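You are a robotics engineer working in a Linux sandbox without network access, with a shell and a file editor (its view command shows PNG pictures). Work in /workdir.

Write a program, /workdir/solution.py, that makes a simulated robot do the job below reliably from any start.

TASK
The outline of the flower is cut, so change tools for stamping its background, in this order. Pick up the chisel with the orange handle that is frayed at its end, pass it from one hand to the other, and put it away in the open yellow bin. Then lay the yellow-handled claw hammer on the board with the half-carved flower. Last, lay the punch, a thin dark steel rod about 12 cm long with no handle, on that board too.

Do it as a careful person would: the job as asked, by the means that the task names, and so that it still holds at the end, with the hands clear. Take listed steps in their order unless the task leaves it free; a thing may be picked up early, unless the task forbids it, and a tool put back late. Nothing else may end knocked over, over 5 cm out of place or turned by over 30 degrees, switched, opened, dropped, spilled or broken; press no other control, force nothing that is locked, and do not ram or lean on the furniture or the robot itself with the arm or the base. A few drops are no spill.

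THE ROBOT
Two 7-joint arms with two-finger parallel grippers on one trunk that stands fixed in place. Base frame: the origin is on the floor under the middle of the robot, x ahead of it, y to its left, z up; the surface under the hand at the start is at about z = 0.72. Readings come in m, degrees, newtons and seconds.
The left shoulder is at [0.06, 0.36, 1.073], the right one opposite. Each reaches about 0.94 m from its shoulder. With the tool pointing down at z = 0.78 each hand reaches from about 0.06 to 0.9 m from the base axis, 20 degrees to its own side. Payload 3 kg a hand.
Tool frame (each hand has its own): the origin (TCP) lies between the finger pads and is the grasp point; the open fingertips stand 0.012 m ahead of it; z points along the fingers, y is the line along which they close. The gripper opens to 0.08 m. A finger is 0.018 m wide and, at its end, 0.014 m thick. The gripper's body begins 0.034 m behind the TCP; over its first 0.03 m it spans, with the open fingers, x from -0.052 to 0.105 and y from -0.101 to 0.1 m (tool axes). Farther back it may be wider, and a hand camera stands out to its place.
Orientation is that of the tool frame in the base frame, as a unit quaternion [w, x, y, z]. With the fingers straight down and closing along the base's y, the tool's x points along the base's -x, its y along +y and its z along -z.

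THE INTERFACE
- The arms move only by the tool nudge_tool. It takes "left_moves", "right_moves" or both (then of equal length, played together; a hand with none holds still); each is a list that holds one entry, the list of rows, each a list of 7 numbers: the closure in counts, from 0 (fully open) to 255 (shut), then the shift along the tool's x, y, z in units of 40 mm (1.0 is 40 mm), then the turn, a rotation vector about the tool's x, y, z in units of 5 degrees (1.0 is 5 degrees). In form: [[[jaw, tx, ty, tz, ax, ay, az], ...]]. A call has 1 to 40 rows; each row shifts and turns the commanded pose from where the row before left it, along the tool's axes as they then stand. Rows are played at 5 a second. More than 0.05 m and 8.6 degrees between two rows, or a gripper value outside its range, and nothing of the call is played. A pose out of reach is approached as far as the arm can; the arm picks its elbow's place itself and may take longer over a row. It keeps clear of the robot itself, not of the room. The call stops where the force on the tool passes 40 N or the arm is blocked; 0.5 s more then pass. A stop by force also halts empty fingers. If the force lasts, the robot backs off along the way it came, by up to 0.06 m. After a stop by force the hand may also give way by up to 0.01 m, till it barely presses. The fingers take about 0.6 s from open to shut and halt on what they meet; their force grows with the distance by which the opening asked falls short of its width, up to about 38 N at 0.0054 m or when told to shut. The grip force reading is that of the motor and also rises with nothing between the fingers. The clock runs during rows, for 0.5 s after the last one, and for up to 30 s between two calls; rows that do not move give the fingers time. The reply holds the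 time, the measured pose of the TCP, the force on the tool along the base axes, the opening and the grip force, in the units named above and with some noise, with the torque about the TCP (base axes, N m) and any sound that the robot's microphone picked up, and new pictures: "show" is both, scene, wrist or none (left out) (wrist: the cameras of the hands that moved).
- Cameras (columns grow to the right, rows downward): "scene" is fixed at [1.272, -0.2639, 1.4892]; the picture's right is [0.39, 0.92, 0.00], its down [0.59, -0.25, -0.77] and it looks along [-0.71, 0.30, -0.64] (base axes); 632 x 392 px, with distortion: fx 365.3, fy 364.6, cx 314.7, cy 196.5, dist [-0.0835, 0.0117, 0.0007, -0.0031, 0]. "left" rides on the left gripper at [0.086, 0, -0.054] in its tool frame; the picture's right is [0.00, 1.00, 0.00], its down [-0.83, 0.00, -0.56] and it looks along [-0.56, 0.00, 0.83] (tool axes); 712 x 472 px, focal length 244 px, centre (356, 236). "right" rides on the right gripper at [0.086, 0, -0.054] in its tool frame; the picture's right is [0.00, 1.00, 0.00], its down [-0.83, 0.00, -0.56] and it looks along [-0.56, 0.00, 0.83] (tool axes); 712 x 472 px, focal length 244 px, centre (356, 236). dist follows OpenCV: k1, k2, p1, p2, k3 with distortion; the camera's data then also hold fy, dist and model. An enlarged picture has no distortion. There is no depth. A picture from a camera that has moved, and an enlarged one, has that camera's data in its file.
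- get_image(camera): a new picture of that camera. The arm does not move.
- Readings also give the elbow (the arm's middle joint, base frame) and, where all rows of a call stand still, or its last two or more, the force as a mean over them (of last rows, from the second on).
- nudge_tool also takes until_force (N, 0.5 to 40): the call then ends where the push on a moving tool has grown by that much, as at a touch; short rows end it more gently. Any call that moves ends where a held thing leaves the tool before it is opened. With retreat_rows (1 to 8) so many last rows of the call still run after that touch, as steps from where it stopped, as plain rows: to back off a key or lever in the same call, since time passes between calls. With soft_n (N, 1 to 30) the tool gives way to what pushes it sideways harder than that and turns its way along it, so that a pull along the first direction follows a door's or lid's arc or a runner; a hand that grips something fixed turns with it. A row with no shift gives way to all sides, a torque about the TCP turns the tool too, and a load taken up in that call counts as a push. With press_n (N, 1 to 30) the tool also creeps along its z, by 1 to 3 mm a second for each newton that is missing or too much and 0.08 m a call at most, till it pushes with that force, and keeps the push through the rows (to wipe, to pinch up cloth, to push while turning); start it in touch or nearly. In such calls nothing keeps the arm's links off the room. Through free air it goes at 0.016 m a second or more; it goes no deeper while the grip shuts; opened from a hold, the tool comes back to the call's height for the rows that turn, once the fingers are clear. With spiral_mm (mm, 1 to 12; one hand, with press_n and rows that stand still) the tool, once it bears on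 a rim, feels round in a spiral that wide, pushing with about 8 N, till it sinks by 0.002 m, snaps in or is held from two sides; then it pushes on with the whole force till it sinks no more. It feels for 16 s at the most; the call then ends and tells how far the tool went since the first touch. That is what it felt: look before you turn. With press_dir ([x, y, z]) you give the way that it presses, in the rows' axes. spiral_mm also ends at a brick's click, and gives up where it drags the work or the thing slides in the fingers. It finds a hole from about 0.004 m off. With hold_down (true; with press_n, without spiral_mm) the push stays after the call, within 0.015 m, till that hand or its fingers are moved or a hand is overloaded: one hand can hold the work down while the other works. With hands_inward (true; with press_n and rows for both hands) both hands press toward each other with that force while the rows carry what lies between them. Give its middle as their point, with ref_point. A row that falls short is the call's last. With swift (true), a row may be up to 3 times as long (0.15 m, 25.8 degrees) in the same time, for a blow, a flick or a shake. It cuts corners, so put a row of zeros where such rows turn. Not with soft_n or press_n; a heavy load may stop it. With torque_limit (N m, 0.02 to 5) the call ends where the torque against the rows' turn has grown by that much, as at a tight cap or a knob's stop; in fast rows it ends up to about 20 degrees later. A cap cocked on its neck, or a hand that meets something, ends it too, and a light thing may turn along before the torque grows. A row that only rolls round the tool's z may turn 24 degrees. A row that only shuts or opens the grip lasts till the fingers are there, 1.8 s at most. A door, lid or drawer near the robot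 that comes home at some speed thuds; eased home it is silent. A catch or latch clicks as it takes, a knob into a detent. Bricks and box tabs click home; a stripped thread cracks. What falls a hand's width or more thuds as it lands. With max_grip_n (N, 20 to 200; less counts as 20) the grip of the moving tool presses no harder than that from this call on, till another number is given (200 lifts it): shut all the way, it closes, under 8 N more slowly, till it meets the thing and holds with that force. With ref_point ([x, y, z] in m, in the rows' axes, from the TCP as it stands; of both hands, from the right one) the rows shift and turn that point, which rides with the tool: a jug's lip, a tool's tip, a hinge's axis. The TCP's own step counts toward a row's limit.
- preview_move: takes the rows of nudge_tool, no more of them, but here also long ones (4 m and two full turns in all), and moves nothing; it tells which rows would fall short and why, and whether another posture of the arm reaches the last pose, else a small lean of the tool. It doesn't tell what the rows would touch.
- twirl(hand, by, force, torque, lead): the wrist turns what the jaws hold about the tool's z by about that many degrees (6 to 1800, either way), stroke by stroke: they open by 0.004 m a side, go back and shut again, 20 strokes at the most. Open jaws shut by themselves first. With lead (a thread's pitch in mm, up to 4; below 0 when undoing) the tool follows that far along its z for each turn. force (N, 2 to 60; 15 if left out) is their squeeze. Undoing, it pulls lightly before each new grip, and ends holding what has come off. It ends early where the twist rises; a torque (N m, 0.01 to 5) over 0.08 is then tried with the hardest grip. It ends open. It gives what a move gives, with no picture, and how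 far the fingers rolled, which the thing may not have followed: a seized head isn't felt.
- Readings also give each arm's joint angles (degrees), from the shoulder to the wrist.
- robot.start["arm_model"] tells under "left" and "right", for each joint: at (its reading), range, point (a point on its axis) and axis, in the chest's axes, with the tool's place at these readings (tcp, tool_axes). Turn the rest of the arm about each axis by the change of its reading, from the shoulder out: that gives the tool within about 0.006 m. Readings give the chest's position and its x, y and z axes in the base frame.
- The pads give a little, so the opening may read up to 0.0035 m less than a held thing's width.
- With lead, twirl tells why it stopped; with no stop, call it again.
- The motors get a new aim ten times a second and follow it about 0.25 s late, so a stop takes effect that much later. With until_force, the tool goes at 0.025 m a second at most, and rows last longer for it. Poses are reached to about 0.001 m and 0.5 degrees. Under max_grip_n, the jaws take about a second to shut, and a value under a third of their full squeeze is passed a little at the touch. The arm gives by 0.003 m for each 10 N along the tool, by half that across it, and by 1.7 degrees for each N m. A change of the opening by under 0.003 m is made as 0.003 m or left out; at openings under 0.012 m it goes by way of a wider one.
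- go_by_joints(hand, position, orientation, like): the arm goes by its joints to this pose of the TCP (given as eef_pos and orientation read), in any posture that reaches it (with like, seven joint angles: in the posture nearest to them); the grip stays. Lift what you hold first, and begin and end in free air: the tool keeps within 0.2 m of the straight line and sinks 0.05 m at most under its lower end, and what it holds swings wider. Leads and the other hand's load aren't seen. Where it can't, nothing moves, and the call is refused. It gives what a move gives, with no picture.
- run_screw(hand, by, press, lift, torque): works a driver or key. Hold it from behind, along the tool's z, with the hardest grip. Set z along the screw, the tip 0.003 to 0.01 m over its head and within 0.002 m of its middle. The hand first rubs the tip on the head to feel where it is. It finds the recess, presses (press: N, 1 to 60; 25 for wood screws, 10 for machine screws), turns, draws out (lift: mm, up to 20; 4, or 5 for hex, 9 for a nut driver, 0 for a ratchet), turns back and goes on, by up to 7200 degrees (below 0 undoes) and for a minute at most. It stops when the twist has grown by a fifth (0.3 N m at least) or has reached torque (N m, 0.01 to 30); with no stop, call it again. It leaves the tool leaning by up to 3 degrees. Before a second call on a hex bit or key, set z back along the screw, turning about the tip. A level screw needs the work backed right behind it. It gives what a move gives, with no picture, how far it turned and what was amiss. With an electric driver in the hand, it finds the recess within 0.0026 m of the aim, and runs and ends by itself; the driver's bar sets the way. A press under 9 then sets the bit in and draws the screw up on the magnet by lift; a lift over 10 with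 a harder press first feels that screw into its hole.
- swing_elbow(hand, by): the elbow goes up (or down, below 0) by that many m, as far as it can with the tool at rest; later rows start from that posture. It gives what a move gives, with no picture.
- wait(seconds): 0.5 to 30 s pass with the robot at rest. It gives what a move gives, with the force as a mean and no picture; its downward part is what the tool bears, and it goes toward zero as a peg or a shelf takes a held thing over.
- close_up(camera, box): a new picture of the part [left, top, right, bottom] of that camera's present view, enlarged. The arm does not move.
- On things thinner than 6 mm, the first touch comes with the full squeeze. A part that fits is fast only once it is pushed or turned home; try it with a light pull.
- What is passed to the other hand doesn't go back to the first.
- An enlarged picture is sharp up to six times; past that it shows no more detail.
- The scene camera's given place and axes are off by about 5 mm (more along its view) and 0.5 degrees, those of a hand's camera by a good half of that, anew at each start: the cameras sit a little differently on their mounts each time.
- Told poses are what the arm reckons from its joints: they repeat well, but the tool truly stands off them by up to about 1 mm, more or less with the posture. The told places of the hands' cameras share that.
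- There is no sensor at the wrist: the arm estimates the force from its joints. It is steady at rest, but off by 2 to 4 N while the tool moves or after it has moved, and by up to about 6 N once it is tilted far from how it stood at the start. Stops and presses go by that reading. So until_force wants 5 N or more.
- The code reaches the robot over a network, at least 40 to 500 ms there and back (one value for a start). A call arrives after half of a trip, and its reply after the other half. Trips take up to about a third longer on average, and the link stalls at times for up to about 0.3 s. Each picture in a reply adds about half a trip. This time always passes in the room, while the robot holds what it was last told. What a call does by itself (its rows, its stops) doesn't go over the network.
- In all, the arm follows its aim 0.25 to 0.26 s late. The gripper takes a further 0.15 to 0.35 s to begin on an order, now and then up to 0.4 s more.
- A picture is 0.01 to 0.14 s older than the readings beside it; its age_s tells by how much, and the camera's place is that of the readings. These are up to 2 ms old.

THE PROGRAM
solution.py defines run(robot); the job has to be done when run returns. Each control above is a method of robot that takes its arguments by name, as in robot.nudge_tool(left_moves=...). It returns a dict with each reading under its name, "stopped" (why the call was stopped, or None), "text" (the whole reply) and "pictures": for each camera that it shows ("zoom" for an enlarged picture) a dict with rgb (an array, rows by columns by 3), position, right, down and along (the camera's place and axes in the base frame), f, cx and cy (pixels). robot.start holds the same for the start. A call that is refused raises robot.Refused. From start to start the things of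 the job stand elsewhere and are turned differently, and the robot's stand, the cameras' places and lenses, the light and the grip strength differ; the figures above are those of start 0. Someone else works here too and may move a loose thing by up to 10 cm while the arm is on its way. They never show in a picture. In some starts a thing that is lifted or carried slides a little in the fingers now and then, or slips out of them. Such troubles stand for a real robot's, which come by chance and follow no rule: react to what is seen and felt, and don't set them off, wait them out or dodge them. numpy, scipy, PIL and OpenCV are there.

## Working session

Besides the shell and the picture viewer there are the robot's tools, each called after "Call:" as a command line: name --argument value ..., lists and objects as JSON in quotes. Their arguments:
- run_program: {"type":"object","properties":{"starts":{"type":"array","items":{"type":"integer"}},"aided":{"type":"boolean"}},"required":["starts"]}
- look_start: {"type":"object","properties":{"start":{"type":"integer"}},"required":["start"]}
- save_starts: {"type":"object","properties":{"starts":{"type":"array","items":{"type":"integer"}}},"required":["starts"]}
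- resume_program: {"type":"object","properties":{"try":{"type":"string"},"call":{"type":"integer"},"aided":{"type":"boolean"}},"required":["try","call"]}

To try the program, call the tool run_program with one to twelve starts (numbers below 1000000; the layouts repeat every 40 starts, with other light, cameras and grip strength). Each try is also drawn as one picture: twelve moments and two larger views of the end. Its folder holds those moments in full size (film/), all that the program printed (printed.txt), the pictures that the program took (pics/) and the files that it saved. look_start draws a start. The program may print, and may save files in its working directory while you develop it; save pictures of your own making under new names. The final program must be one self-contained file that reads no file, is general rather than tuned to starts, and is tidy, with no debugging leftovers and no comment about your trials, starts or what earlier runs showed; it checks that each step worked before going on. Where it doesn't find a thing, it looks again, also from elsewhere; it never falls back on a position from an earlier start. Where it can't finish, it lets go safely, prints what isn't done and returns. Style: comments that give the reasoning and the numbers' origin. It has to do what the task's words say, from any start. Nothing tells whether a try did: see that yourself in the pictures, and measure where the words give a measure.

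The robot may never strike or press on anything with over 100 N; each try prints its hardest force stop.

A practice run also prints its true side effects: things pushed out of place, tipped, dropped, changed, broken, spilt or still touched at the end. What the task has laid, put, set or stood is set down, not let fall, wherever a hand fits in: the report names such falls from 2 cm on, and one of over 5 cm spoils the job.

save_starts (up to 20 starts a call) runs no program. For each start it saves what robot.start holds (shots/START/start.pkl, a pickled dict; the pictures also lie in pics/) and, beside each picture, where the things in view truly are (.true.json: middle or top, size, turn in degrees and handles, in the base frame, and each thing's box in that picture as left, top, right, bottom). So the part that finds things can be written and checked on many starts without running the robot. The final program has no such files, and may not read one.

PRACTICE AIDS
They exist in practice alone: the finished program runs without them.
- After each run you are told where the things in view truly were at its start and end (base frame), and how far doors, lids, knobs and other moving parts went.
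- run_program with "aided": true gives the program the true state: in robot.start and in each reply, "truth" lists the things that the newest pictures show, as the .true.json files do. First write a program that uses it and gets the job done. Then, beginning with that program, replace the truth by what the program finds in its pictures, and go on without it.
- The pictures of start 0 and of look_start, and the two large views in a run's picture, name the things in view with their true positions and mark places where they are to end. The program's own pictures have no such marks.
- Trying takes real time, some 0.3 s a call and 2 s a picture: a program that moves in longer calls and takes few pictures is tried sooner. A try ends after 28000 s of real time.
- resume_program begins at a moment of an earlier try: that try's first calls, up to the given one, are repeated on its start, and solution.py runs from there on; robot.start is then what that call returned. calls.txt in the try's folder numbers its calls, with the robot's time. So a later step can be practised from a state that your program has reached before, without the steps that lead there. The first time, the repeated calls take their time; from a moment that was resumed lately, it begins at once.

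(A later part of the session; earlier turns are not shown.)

```bash
cd /workdir && cat src/30_eyes.py
```

```text
# ---------------------------------------------------------------------------
# Seeing
# ---------------------------------------------------------------------------

# Shades as log(red / green), log(green / blue) and log(green), measured on the
# things, each with its spread. The ratios hardly change with light and shade.
ORANGE = ((0.51, 0.67, 4.35), (0.10, 0.20, 0.5))
ORANGE_IN_BIN = ((0.55, 1.16, 4.1), (0.10, 0.30, 0.5))
FIBRE = ((0.33, 0.44, 4.65), (0.12, 0.17, 0.5))
STEEL = ((0.12, 0.12, 3.95), (0.13, 0.10, 0.5))
STEEL_IN_BIN = ((0.28, 0.61, 3.55), (0.13, 0.30, 0.35))
COLOURS = {
    "orange": [ORANGE, ORANGE_IN_BIN],
    "fibre": [FIBRE],
    "butt": [ORANGE, FIBRE],
    "steel": [STEEL],
    "blade": [STEEL, STEEL_IN_BIN],
    "yellow": [((0.17, 1.46, 5.05), (0.12, 0.45, 0.5))],
    "bin": [((0.25, 1.03, 4.7), (0.13, 0.30, 0.7))],
    "board": [((0.55, 0.43, 4.15), (0.11, 0.13, 0.6))],
}

# All that the arms can reach of the bench: ranges of x and y.
BENCH = np.array([[0.28, 1.02], [-0.62, 0.68]])


class View:
    """A new picture of a hand's camera, without what the hand itself covers."""

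    def __init__(self, hand):
        picture = hand.picture()
        self.hand, self.origin = hand, np.array(picture["position"], float)
        f = picture["f"]
        self.matrix = (np.array([[f, 0, picture["cx"]], [0, f, picture["cy"]], [0, 0, 1]])
                       @ np.array([picture[axis] for axis in ("right", "down", "along")]))
        smooth = cv2.GaussianBlur(picture["rgb"].astype(np.float32), (0, 0), 0.8)
        if hand.cast is None:
            hand.cast = self.colour_of_pads(hand, smooth)
        # Adding 8 keeps the grain of dark pixels out of the ratios.
        red, green, blue = np.log(smooth / hand.cast + 8).transpose(2, 0, 1)
        self.colour = np.dstack([red - green, green - blue, green])
        self.colour[self.covered_by(hand)] = np.nan
        self.likenesses = {}

    def colour_of_pads(self, hand, image):
        """The camera's colour cast: the pads are a neutral grey.

        It is taken from a hand's first picture, from high up, where the bench does not tint them.
        """
        side, y, z = grid([-1, 1], np.linspace(0.002, 0.006, 5), np.linspace(-0.004, 0.008, 7)).T
        pads = self.sample(image, hand_points(hand.pose, 0.009, side * (hand.width / 2 + y), z)) + 1
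        return np.median(pads / pads[:, 1:2], 0)

    def covered_by(self, hand):
        """The picture's rim, and the fingers and body with 0.003 m to spare."""
        covered = np.ones(self.colour.shape[:2], np.uint8)
        covered[1:-1, 1:-1] = 0
        half = hand.width / 2
        finger = np.vstack([grid([-0.012, 0.011], [half, half + 0.017], [TIP + 0.002]),
                            grid([-0.013, 0.013], [half, half + 0.03], [-PALM])])
        body = grid([-0.02, 0.025], [-0.1, 0.1], [-PALM, -0.05])
        for part in (finger, finger * [1, -1, 1], body):
            pixels = self.pixels(hand.pose[:3] + part @ hand.axes.T)
            cv2.fillConvexPoly(covered, cv2.convexHull(pixels.astype(np.int32)), 1)
        return covered > 0

    def pixels(self, points):
        seen = (points - self.origin) @ self.matrix.T
        return seen[..., :2] / np.maximum(seen[..., 2:], 1e-4)

    def sample(self, image, points):
        """Values of an image where points show in it; NaN if they do not show."""
        pixels = self.pixels(points)
        height, width = image.shape[:2]
        return image[np.clip(pixels[..., 1], 0, height - 1).astype(np.int32),
                     np.clip(pixels[..., 0], 0, width - 1).astype(np.int32)]

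    def likeness(self, name):
        """How like a colour each pixel is, from 0 to 1."""
        if name not in self.likenesses:
            apart = [(((self.colour - middle) / spread) ** 2).sum(2)
                     for middle, spread in np.array(COLOURS[name], np.float32)]
            self.likenesses[name] = np.exp(-0.5 * np.min(apart, 0))
        return self.likenesses[name]

    def share(self, name):
        """How far each pixel counts as of a colour: fully within 1.4 spreads, not past 2."""
        return np.clip(4 * self.likeness(name) - 0.6, 0, 1)

    def rays(self, stride):
        """Directions of the pixels on a grid that look downward, and those pixels."""
        height, width = self.colour.shape[:2]
        pixels = grid(np.arange(0, width, stride), np.arange(0, height, stride))
        rays = np.column_stack([pixels + 0.5, np.ones(len(pixels))]) @ np.linalg.inv(self.matrix).T
        free = np.isfinite(self.colour[pixels[:, 1], pixels[:, 0], 0]) & (rays[:, 2] < -0.25)
        return rays[free], pixels[free]


def unlike(colours, others):
    """How much colours differ, from 0 to 1; light and shade count for little."""
    return np.minimum(np.linalg.norm((colours - others) / [0.25, 0.3, 1.2], axis=-1), 1)


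def in_chunks(score, candidates, size):
    return np.concatenate([score(candidates[i:i + size]) for i in range(0, len(candidates), size)])


def climb(score, best, steps, rounds):
    """Follow a score uphill on ever finer grids; returns the top and its score."""
    around = grid(*[[0, -step, step] if step else [0] for step in steps])
    for _ in range(rounds):
        scores = score(best + around)
        best = best + around[scores.argmax()]
        if scores.argmax() == 0:
            around = around / 2
    return Fit(best, scores.max())


def distinct(places, scores, count, apart):
    """Indices of the best places that are not near a better one of about their heading."""
    chosen = []
    while len(chosen) < count and np.isfinite(scores).any():
        chosen.append(np.nanargmax(scores))
        change = places - places[chosen[-1]]
        near = (np.linalg.norm(change[:, :2], axis=1) < apart) & (np.cos(change[:, 2]) > 0.9)
        scores = np.where(near, np.nan, scores)
    return chosen


Fit = namedtuple("Fit", "where score")


def best_first(fits):
    return sorted(fits, key=lambda fit: -fit.score)


# -- the bin and the board: boxes whose outline has to cover just their colour --

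Box = namedtuple("Box", "name length width top low_wall hidden_by")
BIN = Box("bin", BIN_LENGTH, BIN_WIDTH, BIN_RIM, BIN_FRONT, ("orange", "steel"))
BOARD = Box("board", BOARD_LENGTH, BOARD_WIDTH, BOARD_TOP, None, ("yellow", "steel"))


def box_pixels(box, views, centre, stride):
    """The rays that come down within 0.3 m of a point.

    Returns their origins and directions, how far each is of the box's colour, and
    how far of another one. The colours of tools that may hide the box are neither.
    """
    parts = []
    for view in views:
        rays, pixels = view.rays(stride)
        spots = view.origin + rays * (((box.top + TABLE) / 2 - view.origin[2]) / rays[:, 2:])
        near = np.linalg.norm(spots[:, :2] - centre, axis=1) < 0.3
        own, *tools = (view.share(colour)[pixels[near, 1], pixels[near, 0]]
                       for colour in (box.name, *box.hidden_by))
        parts.append((np.tile(view.origin, (near.sum(), 1)), rays[near], own,
                      (1 - own) * (1 - np.max(tools, 0))))
    return [np.concatenate(part) for part in zip(*parts)]


def box_match(box, pixels, places):
    """Overlap over union of the box's outline at places and the pixels of its colour."""
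    origins, rays, own, other = pixels
    at_top, at_foot = ((z - origins[:, 2]) / rays[:, 2] for z in (box.top, TABLE))
    spans = []
    for axis, size in ((heading(places[:, 2]), box.length), (across(places[:, 2]), box.width)):
        start = axis @ origins[:, :2].T - (axis * places[:, :2]).sum(1, keepdims=True)
        speed = axis @ rays[:, :2].T + 1e-9
        spans.append(((-size / 2 - start) / speed, (size / 2 - start) / speed))
    enters = np.maximum(np.minimum(*spans[0]), np.minimum(*spans[1]))
    leaves = np.minimum(np.maximum(*spans[0]), np.maximum(*spans[1]))
    hit = np.maximum(enters, at_top) < np.minimum(leaves, at_foot)
    if box.low_wall:
        # A ray that goes in at the top and out over the low wall meets nothing.
        at_wall = (box.low_wall - origins[:, 2]) / rays[:, 2]
        hit &= ~((enters < at_top) & (leaves == spans[0][1]) & (leaves < at_wall))
    return hit @ own / (own.sum() + hit @ other + 1)


def fit_box(box, views, centre, old=None):
    """The best place for a box within about 0.12 m of a point.

    Where its ends are out of view, a slight pull keeps it at its old place.
    """
    def score(pixels):
        return lambda places: box_match(box, pixels, places) - (
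            0 if old is None else np.linalg.norm(places[:, :2] - old[:2], axis=1))
    shifts = np.linspace(-0.12, 0.12, 9)
    places = grid(centre[0] + shifts, centre[1] + shifts,
                  np.arange(0, 360 if box.low_wall else 180, 15) * DEG)
    coarse, fine = (score(box_pixels(box, views, centre, stride)) for stride in (12, 4))
    starts = list(places[distinct(places, in_chunks(coarse, places, 200), 2, 0.1)])
    if old is not None:
        starts.append(old)
    if box.low_wall:
        # Only the notch over the low wall tells the bin's front from its back.
        starts += [start + [0, 0, np.pi] for start in starts]
    return best_first(climb(fine, start, [0.015, 0.015, 0.1], 12) for start in starts)[0]


def outline_shown(box, views, place):
    """The share of a line 0.02 m outside a box's top that the views show."""
    around = heading(np.arange(24) * 15 * DEG)
    around /= np.abs(around).max(1, keepdims=True)
    line = to_world(around * [box.length / 2 + 0.02, box.width / 2 + 0.02], place)
    points = np.column_stack([line, np.full(len(line), box.top)])
    return np.isfinite([view.sample(view.colour[..., 0], points) for view in views]).any(0).mean()


def find_box(box, views):
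    """The place (x, y, yaw) of the bin or the board, or None; yaw points to the low wall.

    The uncarved blank is of like wood, but fills only 0.7 of the board's outline at
    most. A part of it could pass for a part of the board, so that has to show all round.
    """
    spots = grid(*(np.arange(low, high, 0.02) for low, high in BENCH), [(box.top + TABLE) / 2])
    seen = np.fmax.reduce([view.sample(view.share(box.name), spots) for view in views])
    around = (np.linalg.norm(spots[:, None] - spots[seen > 0.5], axis=-1) < 0.1).sum(1)
    fits = [fit_box(box, views, patch[:2]) for patch in spots[distinct(spots, around, 3, 0.2)]]
    return next((place for place, score in best_first(fits) if score > 0.75
                 and (box is BIN or outline_shown(box, views, place) > 0.75)), None)


def follow_box(box, views, old):
    """The present place of a box that was at old, or None; a tool may hide a third of it."""
    place, score = fit_box(box, views, old[:2], old)
    if not box.low_wall:
        place[2] = old[2] + wrap(place[2] - old[2], np.pi)
    return place if score > 0.66 else None


# -- tools: each rod has to stand out from what lies on both sides and past its ends --

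def rod_contrasts(view, rod, poses):
    """By how much a rod at poses is more of its colour than its surroundings.

    One value for every 0.012 m of its length, and two for either end. Taking the
    worse side keeps edges and shadows from passing as rods, and the root makes a
    faint outline all round count for more than a strong piece.
    """
    ends = points_on(poses, np.array([rod.start, rod.end])).astype(np.float32)
    axis = unit(ends[:, 1] - ends[:, 0])
    sight = unit(ends - view.origin.astype(np.float32))
    side = unit(np.cross(axis, sight[:, 0]))
    image = view.likeness(rod.colour)
    along = np.linspace(0, 1, rod.count, dtype=np.float32)[:, None]
    middles = ends[:, :1] + along * (ends[:, 1:] - ends[:, :1])
    radii = rod.radii[0] + along * (rod.radii[1] - rod.radii[0])
    offsets = radii * [-0.7, 0, 0.7, -1, -1, 1, 1] + [0, 0, 0, -0.0015, -0.004, 0.0015, 0.004]
    values = view.sample(image, middles[:, :, None] + offsets[..., None] * side[:, None, None])
    beside = np.fmax(values[..., 3:5].mean(-1), values[..., 5:].mean(-1))
    contrasts = [values[..., :3].mean(-1) - beside]
    for end, outward in ((0, -1), (1, 1)):
        offsets = outward * (rod.radii[end] + np.array([-0.002, -0.005, 0.002, 0.005]))
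        onward = np.cross(sight[:, end], side)
        values = view.sample(image, ends[:, end, None] + offsets[:, None] * onward[:, None])
        contrasts.append(values[:, :2] - values[:, 2:])
    contrasts = np.hstack(contrasts)
    return np.sign(contrasts) * np.sqrt(np.abs(contrasts))


def tool_contrasts(tool, view, poses):
    return np.hstack([rod_contrasts(view, rod, poses) for rod in tool.rods if rod.colour])


def tool_match(tool, views, poses):
    """Mean contrast of a tool at poses: 0.5 to 0.9 where it lies, near 0 on bare ground.

    What is out of view counts as 0.2, neither for nor against.
    """
    return np.mean([np.nan_to_num(tool_contrasts(tool, view, poses), nan=0.2).mean(1)
                    for view in views], 0)


def has_handle(view, pose):
    """Whether something goes on from an end of the punch, as a blade's handle would."""
    spots = points_on(pose, grid([-0.09, -0.08, -0.07, 0.07, 0.08, 0.09], [0, -0.026, 0.026]))
    middle, *sides = np.moveaxis(view.sample(view.colour, spots).reshape(2, 3, 3, 3), 2, 0)
    stands_out = np.fmin(*(unlike(middle, side) for side in sides))
    return np.nan_to_num(stands_out).mean(1).max() > 0.7


def on_an_edge(views, pose):
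    """Whether the ground differs between the punch's sides: then it may be just that edge."""
    sides = points_on(pose, grid(np.linspace(-0.05, 0.05, 11), [-0.015, 0.015]))
    colours = np.vstack([view.sample(view.colour, sides) for view in views])
    return np.nan_to_num(unlike(colours[::2], colours[1::2])).mean() > 0.53


def firmness(tool, view, pose):
    """The contrast of the weakest third of a tool's first rod; NaN if a part is hidden.

    A blade or a gap between planks is as dark and thin as the punch, so that
    one also has to end in the right places, and have no handle.
    """
    contrasts = rod_contrasts(view, tool.rods[0], pose[None])[0]
    parts = np.array_split(contrasts[:-4], 3)
    if tool is PUNCH:
        if has_handle(view, pose):
            return 0.0
        parts += [contrasts[-4:-2], contrasts[-2:]]
    return np.min([part.mean() for part in parts])


def looks_right(tool, views, fit, wary=True):
    """Whether a fit is the tool itself; things like it stay under 0.4 in one of the two."""
    if wary and tool is PUNCH and on_an_edge(views, fit.where):
        return False
    firmest = np.fmax.reduce([firmness(tool, view, fit.where) for view in views])
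    return bool(fit.score > 0.45 and firmest > 0.38)


def refine(tool, views, pose, support=None):
    """The best fit near a pose; with a support, the tool may lean, its low end on that.

    Only a rod's ends tell how far it is along its axis, and only from near by,
    so that direction is tried out all along.
    """
    def grounded(poses):
        return tool.grounded(poses, support) if support else poses

    def score(poses):
        return tool_match(tool, views, grounded(poses))
    steps = np.array([0.004, 0.004, 0, 0.04, 0.06 * bool(support)])
    pose = climb(score, pose, steps, 12).where
    slid = shifted(pose, np.arange(-0.1, 0.1, 0.002)[:, None] * axis_of(pose)[:2])
    pose, best = climb(score, slid[score(slid).argmax()], steps / 2, 10)
    if pose[4] < -np.pi / 2:
        # Past the upright, it leans the other way.
        pose[3:] = pose[3] + np.pi, -np.pi - pose[4]
    return Fit(grounded(pose), best)


def fit_tool(tool, views, pose, support):
    """The best fit near a pose: lying flat, unless two views clearly show it leaning.

    A flat tool may fit up to 0.06 better if it is let lean.
    """
    def flat_near(pose):
        return refine(tool, views, tool.lying(place_of(pose), support(pose[:2])))
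    flat = flat_near(pose)
    if len(views) == 1 or flat.score > 0.55:
        return flat
    leaning = refine(tool, views, pose, support)
    flat = best_first([flat, flat_near(leaning.where)])[0]
    return leaning if flat.score < min(0.55, leaning.score - 0.08) else flat


def confirm(tool, view, pose):
    """The exact pose of a tool that should be at pose, or None if it is not.

    From close by much of it is out of view; a third of it has to show.
    """
    seen = refine(tool, [view], pose).where
    contrasts = tool_contrasts(tool, view, seen[None])
    shown = np.isfinite(contrasts)
    near = np.linalg.norm(seen[:2] - pose[:2]) < 0.02 and abs(wrap(seen[3] - pose[3])) < 8 * DEG
    return seen if near and shown.mean() > 1 / 3 and contrasts[shown].mean() > 0.42 else None


def guesses(tool, views, support, lean):
    """Poses of a tool with its first end on the ground and its axis raised by lean.

    Every heading is tried through the spots that stand out most in the colour
    of its first rod.
    """
    key = tool.rods[0]
    middle = (key.start[0] + key.end[0]) / 2
    height = tool.height + (middle - tool.spheres[:, 0].min()) * np.sin(lean)
    spots = grid(*(np.arange(max(low, at - 0.45), min(high, at + 0.45), min(key.radii[1], 0.006))
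                   for at, (low, high) in zip(views[0].origin, BENCH)))
    points = np.column_stack([spots, support(spots) + height])
    ring = 2 * key.radii[0] * np.column_stack([heading(np.arange(8) * 45 * DEG), np.zeros(8)])
    stands_out = sum(np.nan_to_num(
        view.sample(view.likeness(key.colour), points)
        - view.sample(view.likeness(key.colour), points[:, None] + ring).mean(1)) for view in views)
    points = points[np.argsort(-stands_out)[:250 if lean else 1000]]
    angles = grid(np.arange(0, 360, 6) * DEG, [tool.dip - lean])
    poses = np.hstack([np.repeat(points, len(angles), 0), np.tile(angles, (len(points), 1))])
    poses[:, :3] -= middle * axis_of(poses)
    return poses


def tool_fits(tool, views, support):
    """Poses at which a tool may be, the best first.

    The chisel is carried upright, so after a slip it may well lean on something.
    """
    leans = [0, 20, 40, 58, 75] if tool is CHISEL and len(views) > 1 else [0]
    poses = np.vstack([guesses(tool, views, support, lean * DEG) for lean in leans])
    scores = in_chunks(lambda some: tool_match(tool, views, some), poses, 4000)
    return best_first(fit_tool(tool, views, pose, support)
                      for pose in poses[distinct(poses[:, [0, 1, 3]], scores, 10, 0.06)])


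def clutter_around(view, tool, pose):
    """A function that tells, from 0 to 1, whether other things lie at low points near a tool.

    The bare ground's colour is the median over 0.18 m, which also follows a cloth.
    What differs from it is averaged over a fingertip, so that grain and chips fade.
    """
    step, count = 0.003, 200
    corner = pose[:2] - step * count / 2
    spots = corner + step * grid(np.arange(count), np.arange(count))
    colours = view.sample(view.colour, np.column_stack([spots, np.full(len(spots), pose[2])]))
    colours = np.where(np.isnan(colours), np.nanmedian(colours, 0), colours).reshape(count, count, 3)
    # OpenCV takes medians that wide only of bytes.
    ground = cv2.medianBlur(np.clip(35 * (colours + 1), 0, 255).astype(np.uint8), 61) / 35 - 1
    differs = unlike(colours, ground) ** 2
    for (x, y, _), radius in zip(points_on(pose, tool.spheres), tool.spheres[:, 2]):
        differs.flat[np.hypot(*(spots - [x, y]).T) < radius + 0.006] = 0
    clutter = np.clip(2 * cv2.blur(differs, (7, 7)) - 0.5, 0, 1)

    def at(points):
        cells = np.clip(np.round((points[..., :2] - corner) / step), 0, count - 1).astype(int)
        return clutter[cells[..., 0], cells[..., 1]] * (points[..., 2] < CARRY)
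    return at


# -- the chisel in a hand, seen by that hand's camera --

BUTT = Rod((-0.089, 0), (-0.07, 0), (0.0165, 0.0155), "butt")


def station_by_butt(hand):
    """The hold on the handle, with the station that the frayed end's outline shows."""
    stations = hand.hold.station + np.linspace(-0.03, 0.03, 61)
    poses = held_pose(hand.pose, hand.hold._replace(station=stations))
    contrasts = np.nan_to_num(rod_contrasts(View(hand), BUTT, poses))
    scores = np.minimum(contrasts[:, :-4].mean(1), contrasts[:, -4:-2].mean(1))
    return hand.hold._replace(station=stations[scores.argmax()]) if scores.max() > 0.3 else hand.hold


def dip_by_handle(hand, view):
    """The hold on the blade, with the dip to which the handle has swung down."""
    dips = np.linspace(-89, 21, 56) * DEG
    scores = tool_match(CHISEL, [view], held_pose(hand.pose, hand.hold._replace(dip=dips)))
    return hand.hold._replace(dip=dips[scores.argmax()]) if scores.max() > 0.3 else hand.hold
```

```bash
cd /workdir && cat src/40_hand.py src/50_plan.py
```

```text
# ---------------------------------------------------------------------------
# Moving a hand
# ---------------------------------------------------------------------------

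# Shut on nothing, the fingers read under 0.0005 m; the blade's flat is 0.003 m.
EMPTY = 0.0008


class Hand:
    """One arm: its readings, its rows, its fingers and what they hold."""

    def __init__(self, robot, readings, name):
        self.robot, self.readings, self.name = robot, readings, name
        self.arm = Arm(robot.start, name)
        self.opening = FULL_OPENING
        self.load = self.hold = None
        self.cast = None        # the camera's gains of red, green and blue
        self.taken_from = None  # a pose at which the load can be put back
        self.failed = []        # poses at which the hand was held up

    def reading(self, what):
        return np.array(self.readings[f"{self.name}_{what}"], float)

    @property
    def q(self):
        return np.radians(self.reading("joint angles"))

    @property
    def width(self):
        return float(self.reading("grip_width"))

    @property
    def axes(self):
        return Rotation.from_quat(np.roll(self.reading("orientation"), -1)).as_matrix()

    @property
    def pose(self):
        axes, q = self.axes, self.q
        wound = self.arm.side * (q[6] - q[0] - q[2])
        yaw = wound + wrap(np.arctan2(-axes[0, 1], axes[1, 1]) - wound)
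        return np.array([*self.reading("eef_pos"), yaw, np.arctan2(axes[2, 0], -axes[2, 2])])

    @property
    def carry_height(self):
        """High enough to clear the board by 0.02 m even with a load that has swung round."""
        return max(CARRY, BOARD_TOP + 0.022 + self.load.hang(self.hold)) if self.load else CARRY

    def picture(self):
        return self.robot.get_image(camera=self.name)["pictures"][self.name]

    def play(self, rows, **options):
        """Play rows of shifts and turns; returns why they were stopped, if they were."""
        jaw = 255 * (1 - self.opening / FULL_OPENING)
        rows = [[jaw, *map(float, row)] for row in rows]
        for first in range(0, len(rows), 40):
            before = self.pose
            try:
                self.readings.update(self.robot.nudge_tool(
                    **{f"{self.name}_moves": [rows[first:first + 40]]}, **options))
            except self.robot.Refused as refusal:
                raise Setback(f"a move was refused: {refusal}") from None
            stopped = self.readings["stopped"]
            if stopped and "left the tool" in stopped:
                # The fingers need a moment to shut on nothing.
                self.readings.update(self.robot.wait(seconds=1))
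            self.check_load(before)
            if stopped:
                return stopped
        return None

    def check_load(self, *earlier):
        if self.load and self.width < EMPTY:
            tool, self.load = self.load, None
            raise Slip(tool, [held_pose(pose, self.hold)[:2] for pose in (self.pose, *earlier)])

    def move(self, way, step, turn, **options):
        """Go through the poses of way in straight lines, in rows of at most step and turn."""
        last, axes, rows = self.pose, self.axes, []
        for goal in way:
            change = goal - last
            count = int(max(np.linalg.norm(change[:3]) / step,
                            np.linalg.norm(change[3:]) / turn)) + 1
            for pose in np.linspace(last, goal, count + 1)[1:]:
                new = tool_axes(pose)
                rows.append([*axes.T @ change[:3] / count / 0.04,
                             *Rotation.from_matrix(axes.T @ new).as_rotvec() / (5 * DEG)])
                axes = new
            # The arm lags by a row; a still one keeps it from cutting the corner.
            rows.append([0] * 6)
            last = goal
        return self.play(rows, **options)

    def go(self, *way):
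        """A move through free air, which has to arrive; a load is carried more gently.

        Rows count from the last aim, and that lies beyond a hand which presses on
        something. A second move makes up for it.
        """
        pace = (0.03, 6.5 * DEG) if self.load else (0.04, 8 * DEG)
        stopped = self.move(way, *pace)
        if not stopped and np.linalg.norm(self.pose[:3] - way[-1][:3]) > 0.004:
            stopped = self.move(way[-1:], *pace)
        if stopped or np.linalg.norm(self.pose[:3] - way[-1][:3]) > 0.008:
            self.failed.append(way[-1])
            raise Setback(f"the {self.name} hand did not arrive: {stopped or 'out of reach'}")

    def feel(self, *way, force=7, creep=0.0):
        """A slow move that ends at a touch; tells whether there was one.

        7 N is safely above the reading's drift. The arm stops 0.3 s late and
        yields 0.3 mm a newton, so a last stretch on which a hard touch is to be
        expected is crept at 0.0015 m a row: that adds only 8 N.
        """
        *way, goal = way
        back = [self.pose, *way][-1] - goal
        way.append(goal + back * min(1, creep / np.linalg.norm(back[:3])))
        return bool(self.move(way, 0.02, 4 * DEG, until_force=force)
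                    or creep and self.move([goal], 0.0015, 1 * DEG, until_force=force))

    def open(self, opening):
        self.load, self.opening = None, float(min(opening, FULL_OPENING))
        self.play([[0] * 6] * 2)

    def shut(self):
        self.opening = 0.0
        self.play([[0] * 6] * 3)
        return self.width


# ---------------------------------------------------------------------------
# Choosing grips, places and routes
# ---------------------------------------------------------------------------

# How a tool may be taken: at which stations (the first is the best), with which
# pitches, how far askew (shutting turns the tool into line), and whether the
# camera may be on the side that the tool's axis points to.
Style = namedtuple("Style", "stations pitches skews either_way")
BY_HANDLE = Style([-0.04, -0.05], [15, 25, 5], [0, 10, 20, 30, 42], False)
BY_BLADE = Style([0.078], [15, 25, 5, -8], [0, 10, 20, 30, 42], False)
BY_NECK = Style([-0.08, -0.088, -0.068], [0, -8, 8, 16, 24], [0, 8, 16], True)
BY_SHANK = Style([0, -0.022, 0.022, -0.042, 0.042], [0, -10, 10, -20, 20, 30, 37, 44],
                 [0, 15, 30, 42, 54], True)

Grip = namedtuple("Grip", "hand pose hold opening cost")
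Drag = namedtuple("Drag", "hand pose closing shift cost")

# The cost of sweeping other things along: more than that of a drag that only brings
# the tool nearer and has to be followed by another.
SWEEPING = 150


def deepest(width):
    """The most depth at which a round thing is still pinched, rather than squeezed out.

    The fingertips then meet it 0.4 of its radius, or 24 degrees, above its middle.
    """
    return TIP + 0.2 * width


def shortfall(gap, wanted):
    """A cost that is zero at the wanted gap and one at no gap."""
    return np.maximum(1 - gap / wanted, 0) ** 2


class Planner:
    """Knows where the bin and the board are, and keeps the arms clear."""

    def __init__(self, hands):
        self.hands = hands
        self.bin = self.board = None

    def other(self, hand):
        return next(h for h in self.hands if h is not hand)

    def support(self, xy):
        """Height of what lies under points: the bench, the board or the bin's floor."""
        z = np.full(np.shape(xy)[:-1], TABLE)
        for place, size, top in ((self.board, (BOARD_LENGTH, BOARD_WIDTH), BOARD_TOP),
                                 (self.bin, (BIN_LENGTH, BIN_WIDTH), BIN_FLOOR)):
            if place is not None:
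                z[(2 * np.abs(to_local(xy, place)) < size).all(-1)] = top
        return z

    def ground_under(self, poses, opening):
        """The highest support under the fingertips, with 0.003 m to spare all round."""
        half = np.broadcast_to(opening, len(poses))[:, None] / 2
        x, side, y = grid([-0.012, 0.012], [-1, 1], [-0.003, 0.017]).T
        return self.support(hand_points(poses, x, side * (half + y), TIP)).max(1)

    def clearance(self, hand, q, poses, load=None, alone=False):
        """Least gap of arm, fingers and load to the bin, the bench and the other arm."""
        centres, radii = hand.arm.body(q), hand.arm.spheres[:, 3]
        gap = (centres[..., 2] - radii).min(1) - TABLE
        if not alone:
            arm = self.other(hand).arm
            others = arm.body(self.other(hand).q[None])[0, arm.outline]
            apart = np.linalg.norm(centres[:, hand.arm.outline, None] - others, axis=-1)
            apart -= radii[hand.arm.outline, None] + arm.spheres[arm.outline, 3]
            gap = np.minimum(gap, apart.min((1, 2)) - 0.02)
        if self.bin is not None:
            parts = [(centres, radii), (finger_points(poses, 0.05), 0.012)]
            if load:
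                tool, hold = load
                parts.append((points_on(held_pose(poses, hold), tool.spheres), tool.spheres[:, 2]))
                swung = np.linspace(0, tool.hang(hold) - 0.015, 6)[:, None] * [0, 0, -1]
                parts.append((poses[:, None, :3] + swung, 0.015))
            for points, radius in parts:
                gap = np.minimum(gap, (gap_to_bin(points, self.bin) - radius).min(1))
        return gap

    def rate(self, hand, poses, load=None, alone=True):
        """Cost of poses for a hand: infinite out of reach or in collision."""
        q, reached = hand.arm.postures(poses)
        gap = self.clearance(hand, q, poses, load, alone)
        to_end = np.minimum(q - hand.arm.limits[:, 0], hand.arm.limits[:, 1] - q).min(1)
        # The arm is straight at 27 degrees of the elbow's joint.
        cost = (4 * shortfall(gap, 0.03) + 2 * shortfall(to_end, 20 * DEG)
                + 2 * shortfall(q[:, 3] - 27 * DEG, 25 * DEG))
        for pose in hand.failed:
            cost += 3 * (np.abs(poses - pose) < [0.03, 0.03, 0.12, 12 * DEG, 7 * DEG]).all(1)
        return np.where(reached & (gap > 0.004), cost, np.inf)

    def route(self, hand, goals, costs, ends=None, alone=False):
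        """The way to the best goal that the arm can follow from its present posture.

        The hand goes up, across and down, no higher than it must, and from the
        goal on to its end pose, if there is one. A load had better go round the
        bin than over it: what slips in there cannot be reached again. Far out,
        a leaning hand cannot turn all round; it is then drawn in to 0.5 m from
        the shoulder and turned there, upright. Returns the goal's index and the way.
        """
        load = (hand.load, hand.hold) if hand.load else None
        ends = goals if ends is None else ends
        order = np.argsort(costs)[:np.isfinite(costs).sum()]
        now = self.clearance(hand, hand.q[None], hand.pose[None], load, alone)[0]
        for first, drawn_in in grid(range(0, min(len(order), 48), 8), [0, 1]):
            index, rise, bend = grid(order[first:first + 8], [0, 0.05, 0.1, 0.15, 0.2, 0.28],
                                     [0, -0.25, 0.25] if load else [0]).T
            index = index.astype(int)
            start = np.tile(hand.pose, (len(index), 1))
            up, over = (at_height(poses, np.maximum(poses[:, 2], hand.carry_height + rise))
                        for poses in (start, goals[index]))
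            halfway = shifted((up + over) / 2, bend[:, None] * (over - up)[:, [1, 0]] * [-1, 1])
            between = [halfway.copy(), halfway.copy()]
            if drawn_in:
                shoulder = hand.arm.shoulder[:2]
                for poses, beside in zip(between, (up, over)):
                    poses[:, :2] = shoulder + 0.5 * unit(halfway[:, :2] - shoulder)
                    poses[:, 3:] = beside[:, 3:] * [1, 0]
            corners = np.array([start, up, *between, over, goals[index], ends[index]])
            counts = (4, 12, 12 * drawn_in, 12, 4, 4)
            path = np.vstack([np.linspace(a, b, count + 1)[1:]
                              for a, b, count in zip(corners, corners[1:], counts)])
            q, followed, gaps = np.tile(hand.q, (len(index), 1)), True, np.zeros(path.shape[:2])
            for step, poses in enumerate(path):
                q, reached = hand.arm.solve(poses, q, 12)
                followed = followed & reached
                gaps[step] = self.clearance(hand, q, poses, load, alone)
            clear = followed & (gaps.min(0) > min(0.003, now - 0.002)) & (gaps[-1] > 0.003)
            cost = (costs[index] + 2 * rise + np.abs(bend) + 4 * shortfall(gaps[4:-8].min(0), 0.03)
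                    + 2 * shortfall(gaps[-8:].min(0), 0.02))
            if load:
                aside = gap_to_bin(at_height(path[..., :3], BIN_RIM), self.bin)
                cost += 8 * shortfall(np.maximum(aside, 0), 0.08).mean(0)
            if clear.any():
                best = np.where(clear, cost, np.inf).argmin()
                way = corners[range(6) if bend[best] or drawn_in else [0, 1, 4, 5], best]
                moves = np.abs(np.diff(way, axis=0)).max(1) > 1e-6
                return index[best], way[1:][moves] if moves.any() else way[-1:]
        raise Setback(f"no clear way for the {hand.name} hand")

    def grips(self, hand, tool, pose, style, clutter):
        """All the ways for a hand to take a tool that is at pose, the best first.

        0.012 m of play on either side covers the camera's error several times;
        where there is no room for that, half of it has to do.
        """
        if np.linalg.norm(pose[:2] - hand.arm.shoulder[:2]) > REACH + np.abs(style.stations).max():
            return []
        skews = np.unique(np.outer([-1, 1], style.skews)) * DEG
        station, pitch, skew, turns, play = grid(
            style.stations, np.array(style.pitches) * DEG, skews,
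            np.arange(-2, 2, 1 if style.either_way else 2), [0.012, 0.006]).T
        yaw = (pose[3] + skew) % (2 * np.pi) + turns * np.pi
        yaw = np.where(yaw > 2 * np.pi, yaw - 4 * np.pi, yaw)
        width = np.array([tool.width_at(s) for s in station])
        opening = (width + 2 * play) / np.cos(skew) + 0.018 * np.abs(np.tan(skew))
        opening = np.minimum(opening, FULL_OPENING)
        on_axis = np.column_stack([pose[:3] + station[:, None] * axis_of(pose), yaw, pitch])
        # The pads' middle goes on the axis, unless a fingertip's lower corner
        # would then come within 0.002 m of what is under it.
        ground = self.ground_under(on_axis, opening)
        least = (ground + 0.002 + 0.008 * np.abs(np.sin(pitch)) - on_axis[:, 2]) / np.cos(pitch)
        depth = np.maximum(PAD, least + TIP)
        poses = backed_off(on_axis, depth[:, None])
        dip = np.where(turns % 2, np.pi - pose[4], pose[4]) - pitch
        cost = (self.rate(hand, poses) + 15 * np.abs(station - style.stations[0])
                + (skew / (30 * DEG)) ** 2 + 0.7 * (pitch / (25 * DEG) - style.pitches[0] / 25) ** 2
                + 0.1 * np.abs(yaw - hand.pose[3]) + 1.5 * (play < 0.012) + 4 * (depth > TIP + 0.002)
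                + 3 * clutter(finger_points(poses, opening)[:, :2]).sum(1))
        # Well askew, a finger meets the tool with its edge, and a leaning one with the upper.
        edge = 0.009 * np.abs(np.sin(pitch)) * (np.abs(skew) > 20 * DEG)
        cost[depth + edge > deepest(width)] = np.inf
        if not style.either_way:
            cost[np.cos(dip) < 0] = np.inf
        return [Grip(hand, poses[i], Hold(station[i], depth[i], dip[i]), opening[i], cost[i])
                for i in np.argsort(cost)[:np.isfinite(cost).sum()]]

    def drags(self, hand, tool, pose, shifts, shift_costs, clutter):
        """Ways to draw a tool along by a fingertip on its back, the best first.

        The open hand's farther finger reaches 0.047 m past any grip, and by closing
        it can draw 0.03 m where the hand has no room to move. Next to the board's
        edge, it is set on just one half of the back.
        """
        off, aside, yaw, pitch, side = grid(
            [0, -0.025, 0.025, -0.048, 0.048], [0, -0.007, 0.007], np.arange(-200, 201, 10) * DEG,
            np.array([0, -10, 10, -20, 20, 32, 44]) * DEG, [-1, 1]).T
        back = points_on(pose, np.column_stack([tool.balance + off, aside]))
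        poses = raised(np.column_stack([back, yaw, pitch]), tool.width_at(tool.balance) / 2)
        ground = poses[:, 2] - 0.002
        # A leaning fingertip touches with its lower edge.
        edge, finger = -0.008 * np.sign(pitch)[:, None], side[:, None] * (FULL_OPENING / 2 + 0.007)
        poses[:, :3] = hand_points(poses, -edge, -finger, -TIP)[:, 0]
        cost = (self.rate(hand, poses) + 40 * np.abs(off) + 150 * np.abs(aside) + np.abs(pitch)
                + 0.1 * np.abs(yaw - hand.pose[3]))
        tips = finger_points(poses, FULL_OPENING)[:, :2]
        cost[self.ground_under(poses, FULL_OPENING) > ground] = np.inf
        best = np.argsort(cost + SWEEPING * clutter(tips).max(1))[:100]
        index, shift, closes = grid(best, np.arange(len(shifts)), [0, 1]).T
        closing = 0.03 * closes
        moves = shifts[shift] + (closing * side[index])[:, None] * across(yaw[index])
        moves[np.linalg.norm(moves, axis=1) < 0.015] = 0
        ends = shifted(poses[index], moves)
        closed, moved = (finger_points(at, FULL_OPENING - 2 * closing)[:, :2]
                         for at in (poses[index], ends))
        swept = np.vstack([np.linspace(tips[index], closed, 4), np.linspace(closed, moved, 12)])
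        cost = (cost[index] + shift_costs[shift] + self.rate(hand, ends) + 0.3 * closes
                + SWEEPING * clutter(swept).max((0, 2)))
        cost[self.ground_under(ends, FULL_OPENING - 2 * closing) > ground[index]] = np.inf
        return [Drag(hand, poses[index[i]], closing[i], moves[i], cost[i])
                for i in np.argsort(cost)[:np.isfinite(cost).sum()]]

    def shifts(self, hands, tool, pose, style, clutter):
        """Shifts that may bring a tool to where one of hands can take it, and their costs.

        One that does not yet do so counts by how near it brings the tool to an arm.
        """
        far, angle = grid([0.03, 0.06, 0.1], np.arange(8) * 45 * DEG + pose[3]).T
        shifts, costs = far[:, None] * heading(angle), []
        for shift in shifts:
            moved = shifted(pose, shift)
            swept = points_on(np.linspace(pose, moved, 11), tool.spheres)
            blocked = (self.support(swept) > swept[..., 2]) | (gap_to_bin(swept, self.bin) < 0.005)
            cost = min(min([grip.cost for grip in self.grips(hand, tool, moved, style, clutter)]
                           + [20 + 100 * np.linalg.norm(moved[:2] - hand.arm.shoulder[:2])])
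                       for hand in hands)
            costs.append(np.inf if blocked[1:].sum(1).max() > blocked[0].sum()
                         else cost + 30 * np.linalg.norm(shift) + SWEEPING * clutter(swept).max())
        return shifts, np.array(costs)

    def board_places(self, hand, tool, hold, beside=None):
        """Hand poses that lay a tool on the board, and their costs.

        beside is the pose of the hammer, if it lies there already.
        """
        if tool is HAMMER:
            spots = grid([-0.015, 0, 0.015], [-0.02, -0.01, 0, 0.01, 0.02],
                         np.add.outer([0, 180], [-8, -4, 0, 4, 8]).ravel() * DEG)
        else:
            spots = grid(np.linspace(-0.12, 0.12, 9), np.linspace(-0.064, 0.064, 17),
                         np.arange(0, 360, 10) * DEG)
        lying = tool.lying(np.column_stack([to_world(spots[:, :2], self.board),
                                            self.board[2] + spots[:, 2]]), BOARD_TOP)
        poses = holding_pose(lying, hold)
        margin = board_margin(tool, lying, self.board)
        cost = np.where(margin > 0.008, 4 * shortfall(margin, 0.03), np.inf)
        # The hammer's handle goes to one side and the punch to the other: the far one,
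        # away from the bench's edge, unless an arm could hardly get across to there.
        punch_side = np.sign(across(self.board[2])[0] * (0.68 - np.linalg.norm(self.board[:2])))
        if tool is HAMMER:
            butt = points_on(lying, np.array([[0.1, 0]]))[:, 0]
            cost += 15 * punch_side * to_local(butt, self.board)[:, 1]
        elif beside is not None:
            keep = np.isfinite(cost)
            poses, lying, cost = poses[keep], lying[keep], (cost - 5 * punch_side * spots[:, 1])[keep]
            parts = np.concatenate([points_on(lying, tool.spheres), finger_points(poses, 0.024),
                                    low_corners(poses)], 1)
            apart = np.linalg.norm(parts[:, :, None] - points_on(beside, HAMMER.spheres), axis=-1)
            gap = (apart - HAMMER.spheres[:, 2]).min((1, 2)) - 0.008
            cost += np.where(gap > 0.003, 4 * shortfall(gap, 0.025), np.inf)
        poses, source = windings(poses[np.isfinite(cost)])
        cost = cost[np.isfinite(cost)][source]
        return poses, cost + self.rate(hand, poses, (tool, hold))

    def bin_ways(self, hand, hold):
        """Ways that lay the chisel into the bin, each from over its rim, and their costs.

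        The hand is wider than the bin, so at the end its body stays 0.002 m over
        the rim and the chisel slopes down to its butt on the floor. It is only
        0.012 m shorter than the floor, so it lies a little across. The tip is
        better at the closed end: at the other one it could catch on the low wall.
        """
        ways, costs = [], []
        slopes = np.linspace(10, 50, 161) * DEG
        for askew, end in grid(np.array([-21, -16, -10, 10, 16, 21]) * DEG, [0, np.pi]):
            yaw = self.bin[2] + end + askew
            butt = to_world([0 if end else -0.006, 0], self.bin) - 0.09 * heading(yaw)
            lasts = holding_pose(on_its_butt(butt, yaw, slopes),
                                 hold._replace(dip=max(hold.dip, -22 * DEG)))
            palm = lasts[:, 2] + PALM * np.cos(lasts[:, 4]) - 0.018 * np.abs(np.sin(lasts[:, 4]))
            way = [lasts[np.argmax(palm > BIN_RIM + 0.002)]]
            if hold.dip < -50 * DEG:
                # Upright, it would jam. The hand leans it to 50 degrees with the butt
                # just off the floor; from there on the floor turns it in the fingers.
                leaning = on_its_butt(butt + 0.025 * heading(yaw), yaw,
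                                      np.linspace(-hold.dip, 50 * DEG, 5))
                way[:0] = raised(holding_pose(leaning, hold), 0.004)
            way = np.array([at_height(way[0], BIN_RIM + CHISEL.hang(hold) + 0.025), *way])
            for winding in (0, 2 * np.pi):
                way[:, 3] = yaw % (2 * np.pi) - winding
                ways.append(way.copy())
                costs.append(1.0 * (not end) + abs(abs(askew) - 16 * DEG) / (10 * DEG))
        ways = np.array(ways)
        # Rated from a little higher, since the fingers do belong into the bin.
        rates = self.rate(hand, raised(ways, 0.06).reshape(-1, 5)).reshape(len(ways), -1)
        return ways, costs + rates.max(1)

    def meeting(self, giver, taker):
        """Poses of the giving hand that offer the chisel upright, and their costs.

        They lie low, away from the bin and past the board's middle, so that a chisel
        that slips stays on the bench and within reach.
        """
        side = taker.arm.side
        chisel = grid([0.54, 0.6, 0.66, 0.72], side * np.array([-0.24, -0.18, -0.12, -0.06, 0]),
                      [0.92, 0.95], side * np.array([60, 90, 120]) * DEG, [HANGING.dip])
        giving, taking = holding_pose(chisel, giver.hold), taking_poses(chisel)
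        taking = self.rate(taker, raised(taking, 0.06).reshape(-1, 5)).reshape(len(chisel), -1)
        cost = (self.rate(giver, giving) + taking.min(1) + 5 * chisel[:, 2]
                + 2 * np.linalg.norm(giving[:, :2] - giver.pose[:2], axis=1)
                + 4 * shortfall(gap_to_bin(at_height(giving[:, :3], TABLE), self.bin), 0.3)
                + 2 * np.linalg.norm(giving[:, :2] - self.bin[:2], axis=1)
                + shortfall(giving[:, 0] - self.board[0], 0.08)
                + 0.5 * np.abs(giving[:, 3] - giver.pose[3]))
        return giving, cost

    def viewpoints(self, hand, target, distance):
        """Poses whose camera looks down on a point from about that distance."""
        yaw, pitch, lean, far = grid(np.arange(-180, 181, 30) * DEG, np.array([0, 15, 30]) * DEG,
                                     np.array([0, 15, 30]) * DEG, [1, 1.25]).T
        # The camera looks 34 degrees off the tool's z; the fingers come in at 50.
        lean = np.minimum(lean, 36 * DEG - pitch)
        sight = np.column_stack([heading(yaw) * np.sin(lean)[:, None], -np.cos(lean)])
        camera = target - distance * far[:, None] * sight
        poses = np.column_stack([camera, yaw, pitch])
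        poses[:, :3] -= tool_axes(poses) @ CAMERA
        cost = (self.rate(hand, poses) + 0.5 * np.abs(yaw - hand.pose[3]) + 2 * (far - 1)
                + np.linalg.norm(poses[:, :3] - hand.pose[:3], axis=1)
                + (lean / (35 * DEG)) ** 2 + ((lean + pitch - 25 * DEG) / (35 * DEG)) ** 2)
        if self.bin is not None and gap_to_bin(target, self.bin) > 0:
            line = np.linspace(target + [0, 0, 0.03], camera, 12, axis=1)
            cost += 3 * shortfall(np.maximum(gap_to_bin(line[:, 2:], self.bin).min(1), 0), 0.06)
        return poses, np.where(poses[:, 2] >= CARRY + 0.02, cost, np.inf)

    def side_steps(self, view, target):
        """Poses 0.08 m from that of a view, best across its picture and toward the target.

        The hand does not turn, so that errors of the camera's mount cancel in depth.
        """
        hand, turns = view.hand, np.arange(8) * 45 * DEG
        steps = 0.08 * across(hand.pose[3] + turns)
        poses = shifted(hand.pose, steps)
        return poses, (self.rate(hand, poses) + np.abs(np.sin(turns))
                       + 10 * np.linalg.norm(view.origin[:2] + steps - target, axis=1))


# The chisel is passed and carried hanging from the end of its blade. That way
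# it cannot swing round, and its tip stays 0.01 m short of the hand's body.
HANGING = Hold(station=0.078, depth=PAD, dip=-90 * DEG)


def on_its_butt(xy, yaw, slopes):
    """Poses of the chisel with its butt, 0.035 m across, on the bin's floor at xy."""
    z = BIN_FLOOR + 0.0155 * np.cos(slopes) + 0.0085 * np.sin(slopes)
    poses = np.column_stack(np.broadcast_arrays(*xy, z, yaw, -slopes))
    poses[:, :3] += 0.097 * axis_of(poses)
    return poses


def taking_poses(chisel):
    """Poses that take the blade from above, closing across the giver's fingers.

    Only in that direction can the chisel have turned in them, so that is where
    the taker needs its whole opening.
    """
    poses = np.repeat(chisel[..., None, :], 4, -2)
    poses[..., :3] += HANGING.station * axis_of(poses) + [0, 0, HANGING.depth]
    poses[..., 3] = poses[..., 3] % np.pi + np.array([-1.5, -0.5, 0.5, 1.5]) * np.pi
    poses[..., 4] = 0
    return poses


def backed_off(poses, by):
    poses = np.array(poses)
    poses[..., :3] -= by * tool_axes(poses)[..., 2]
    return poses
```

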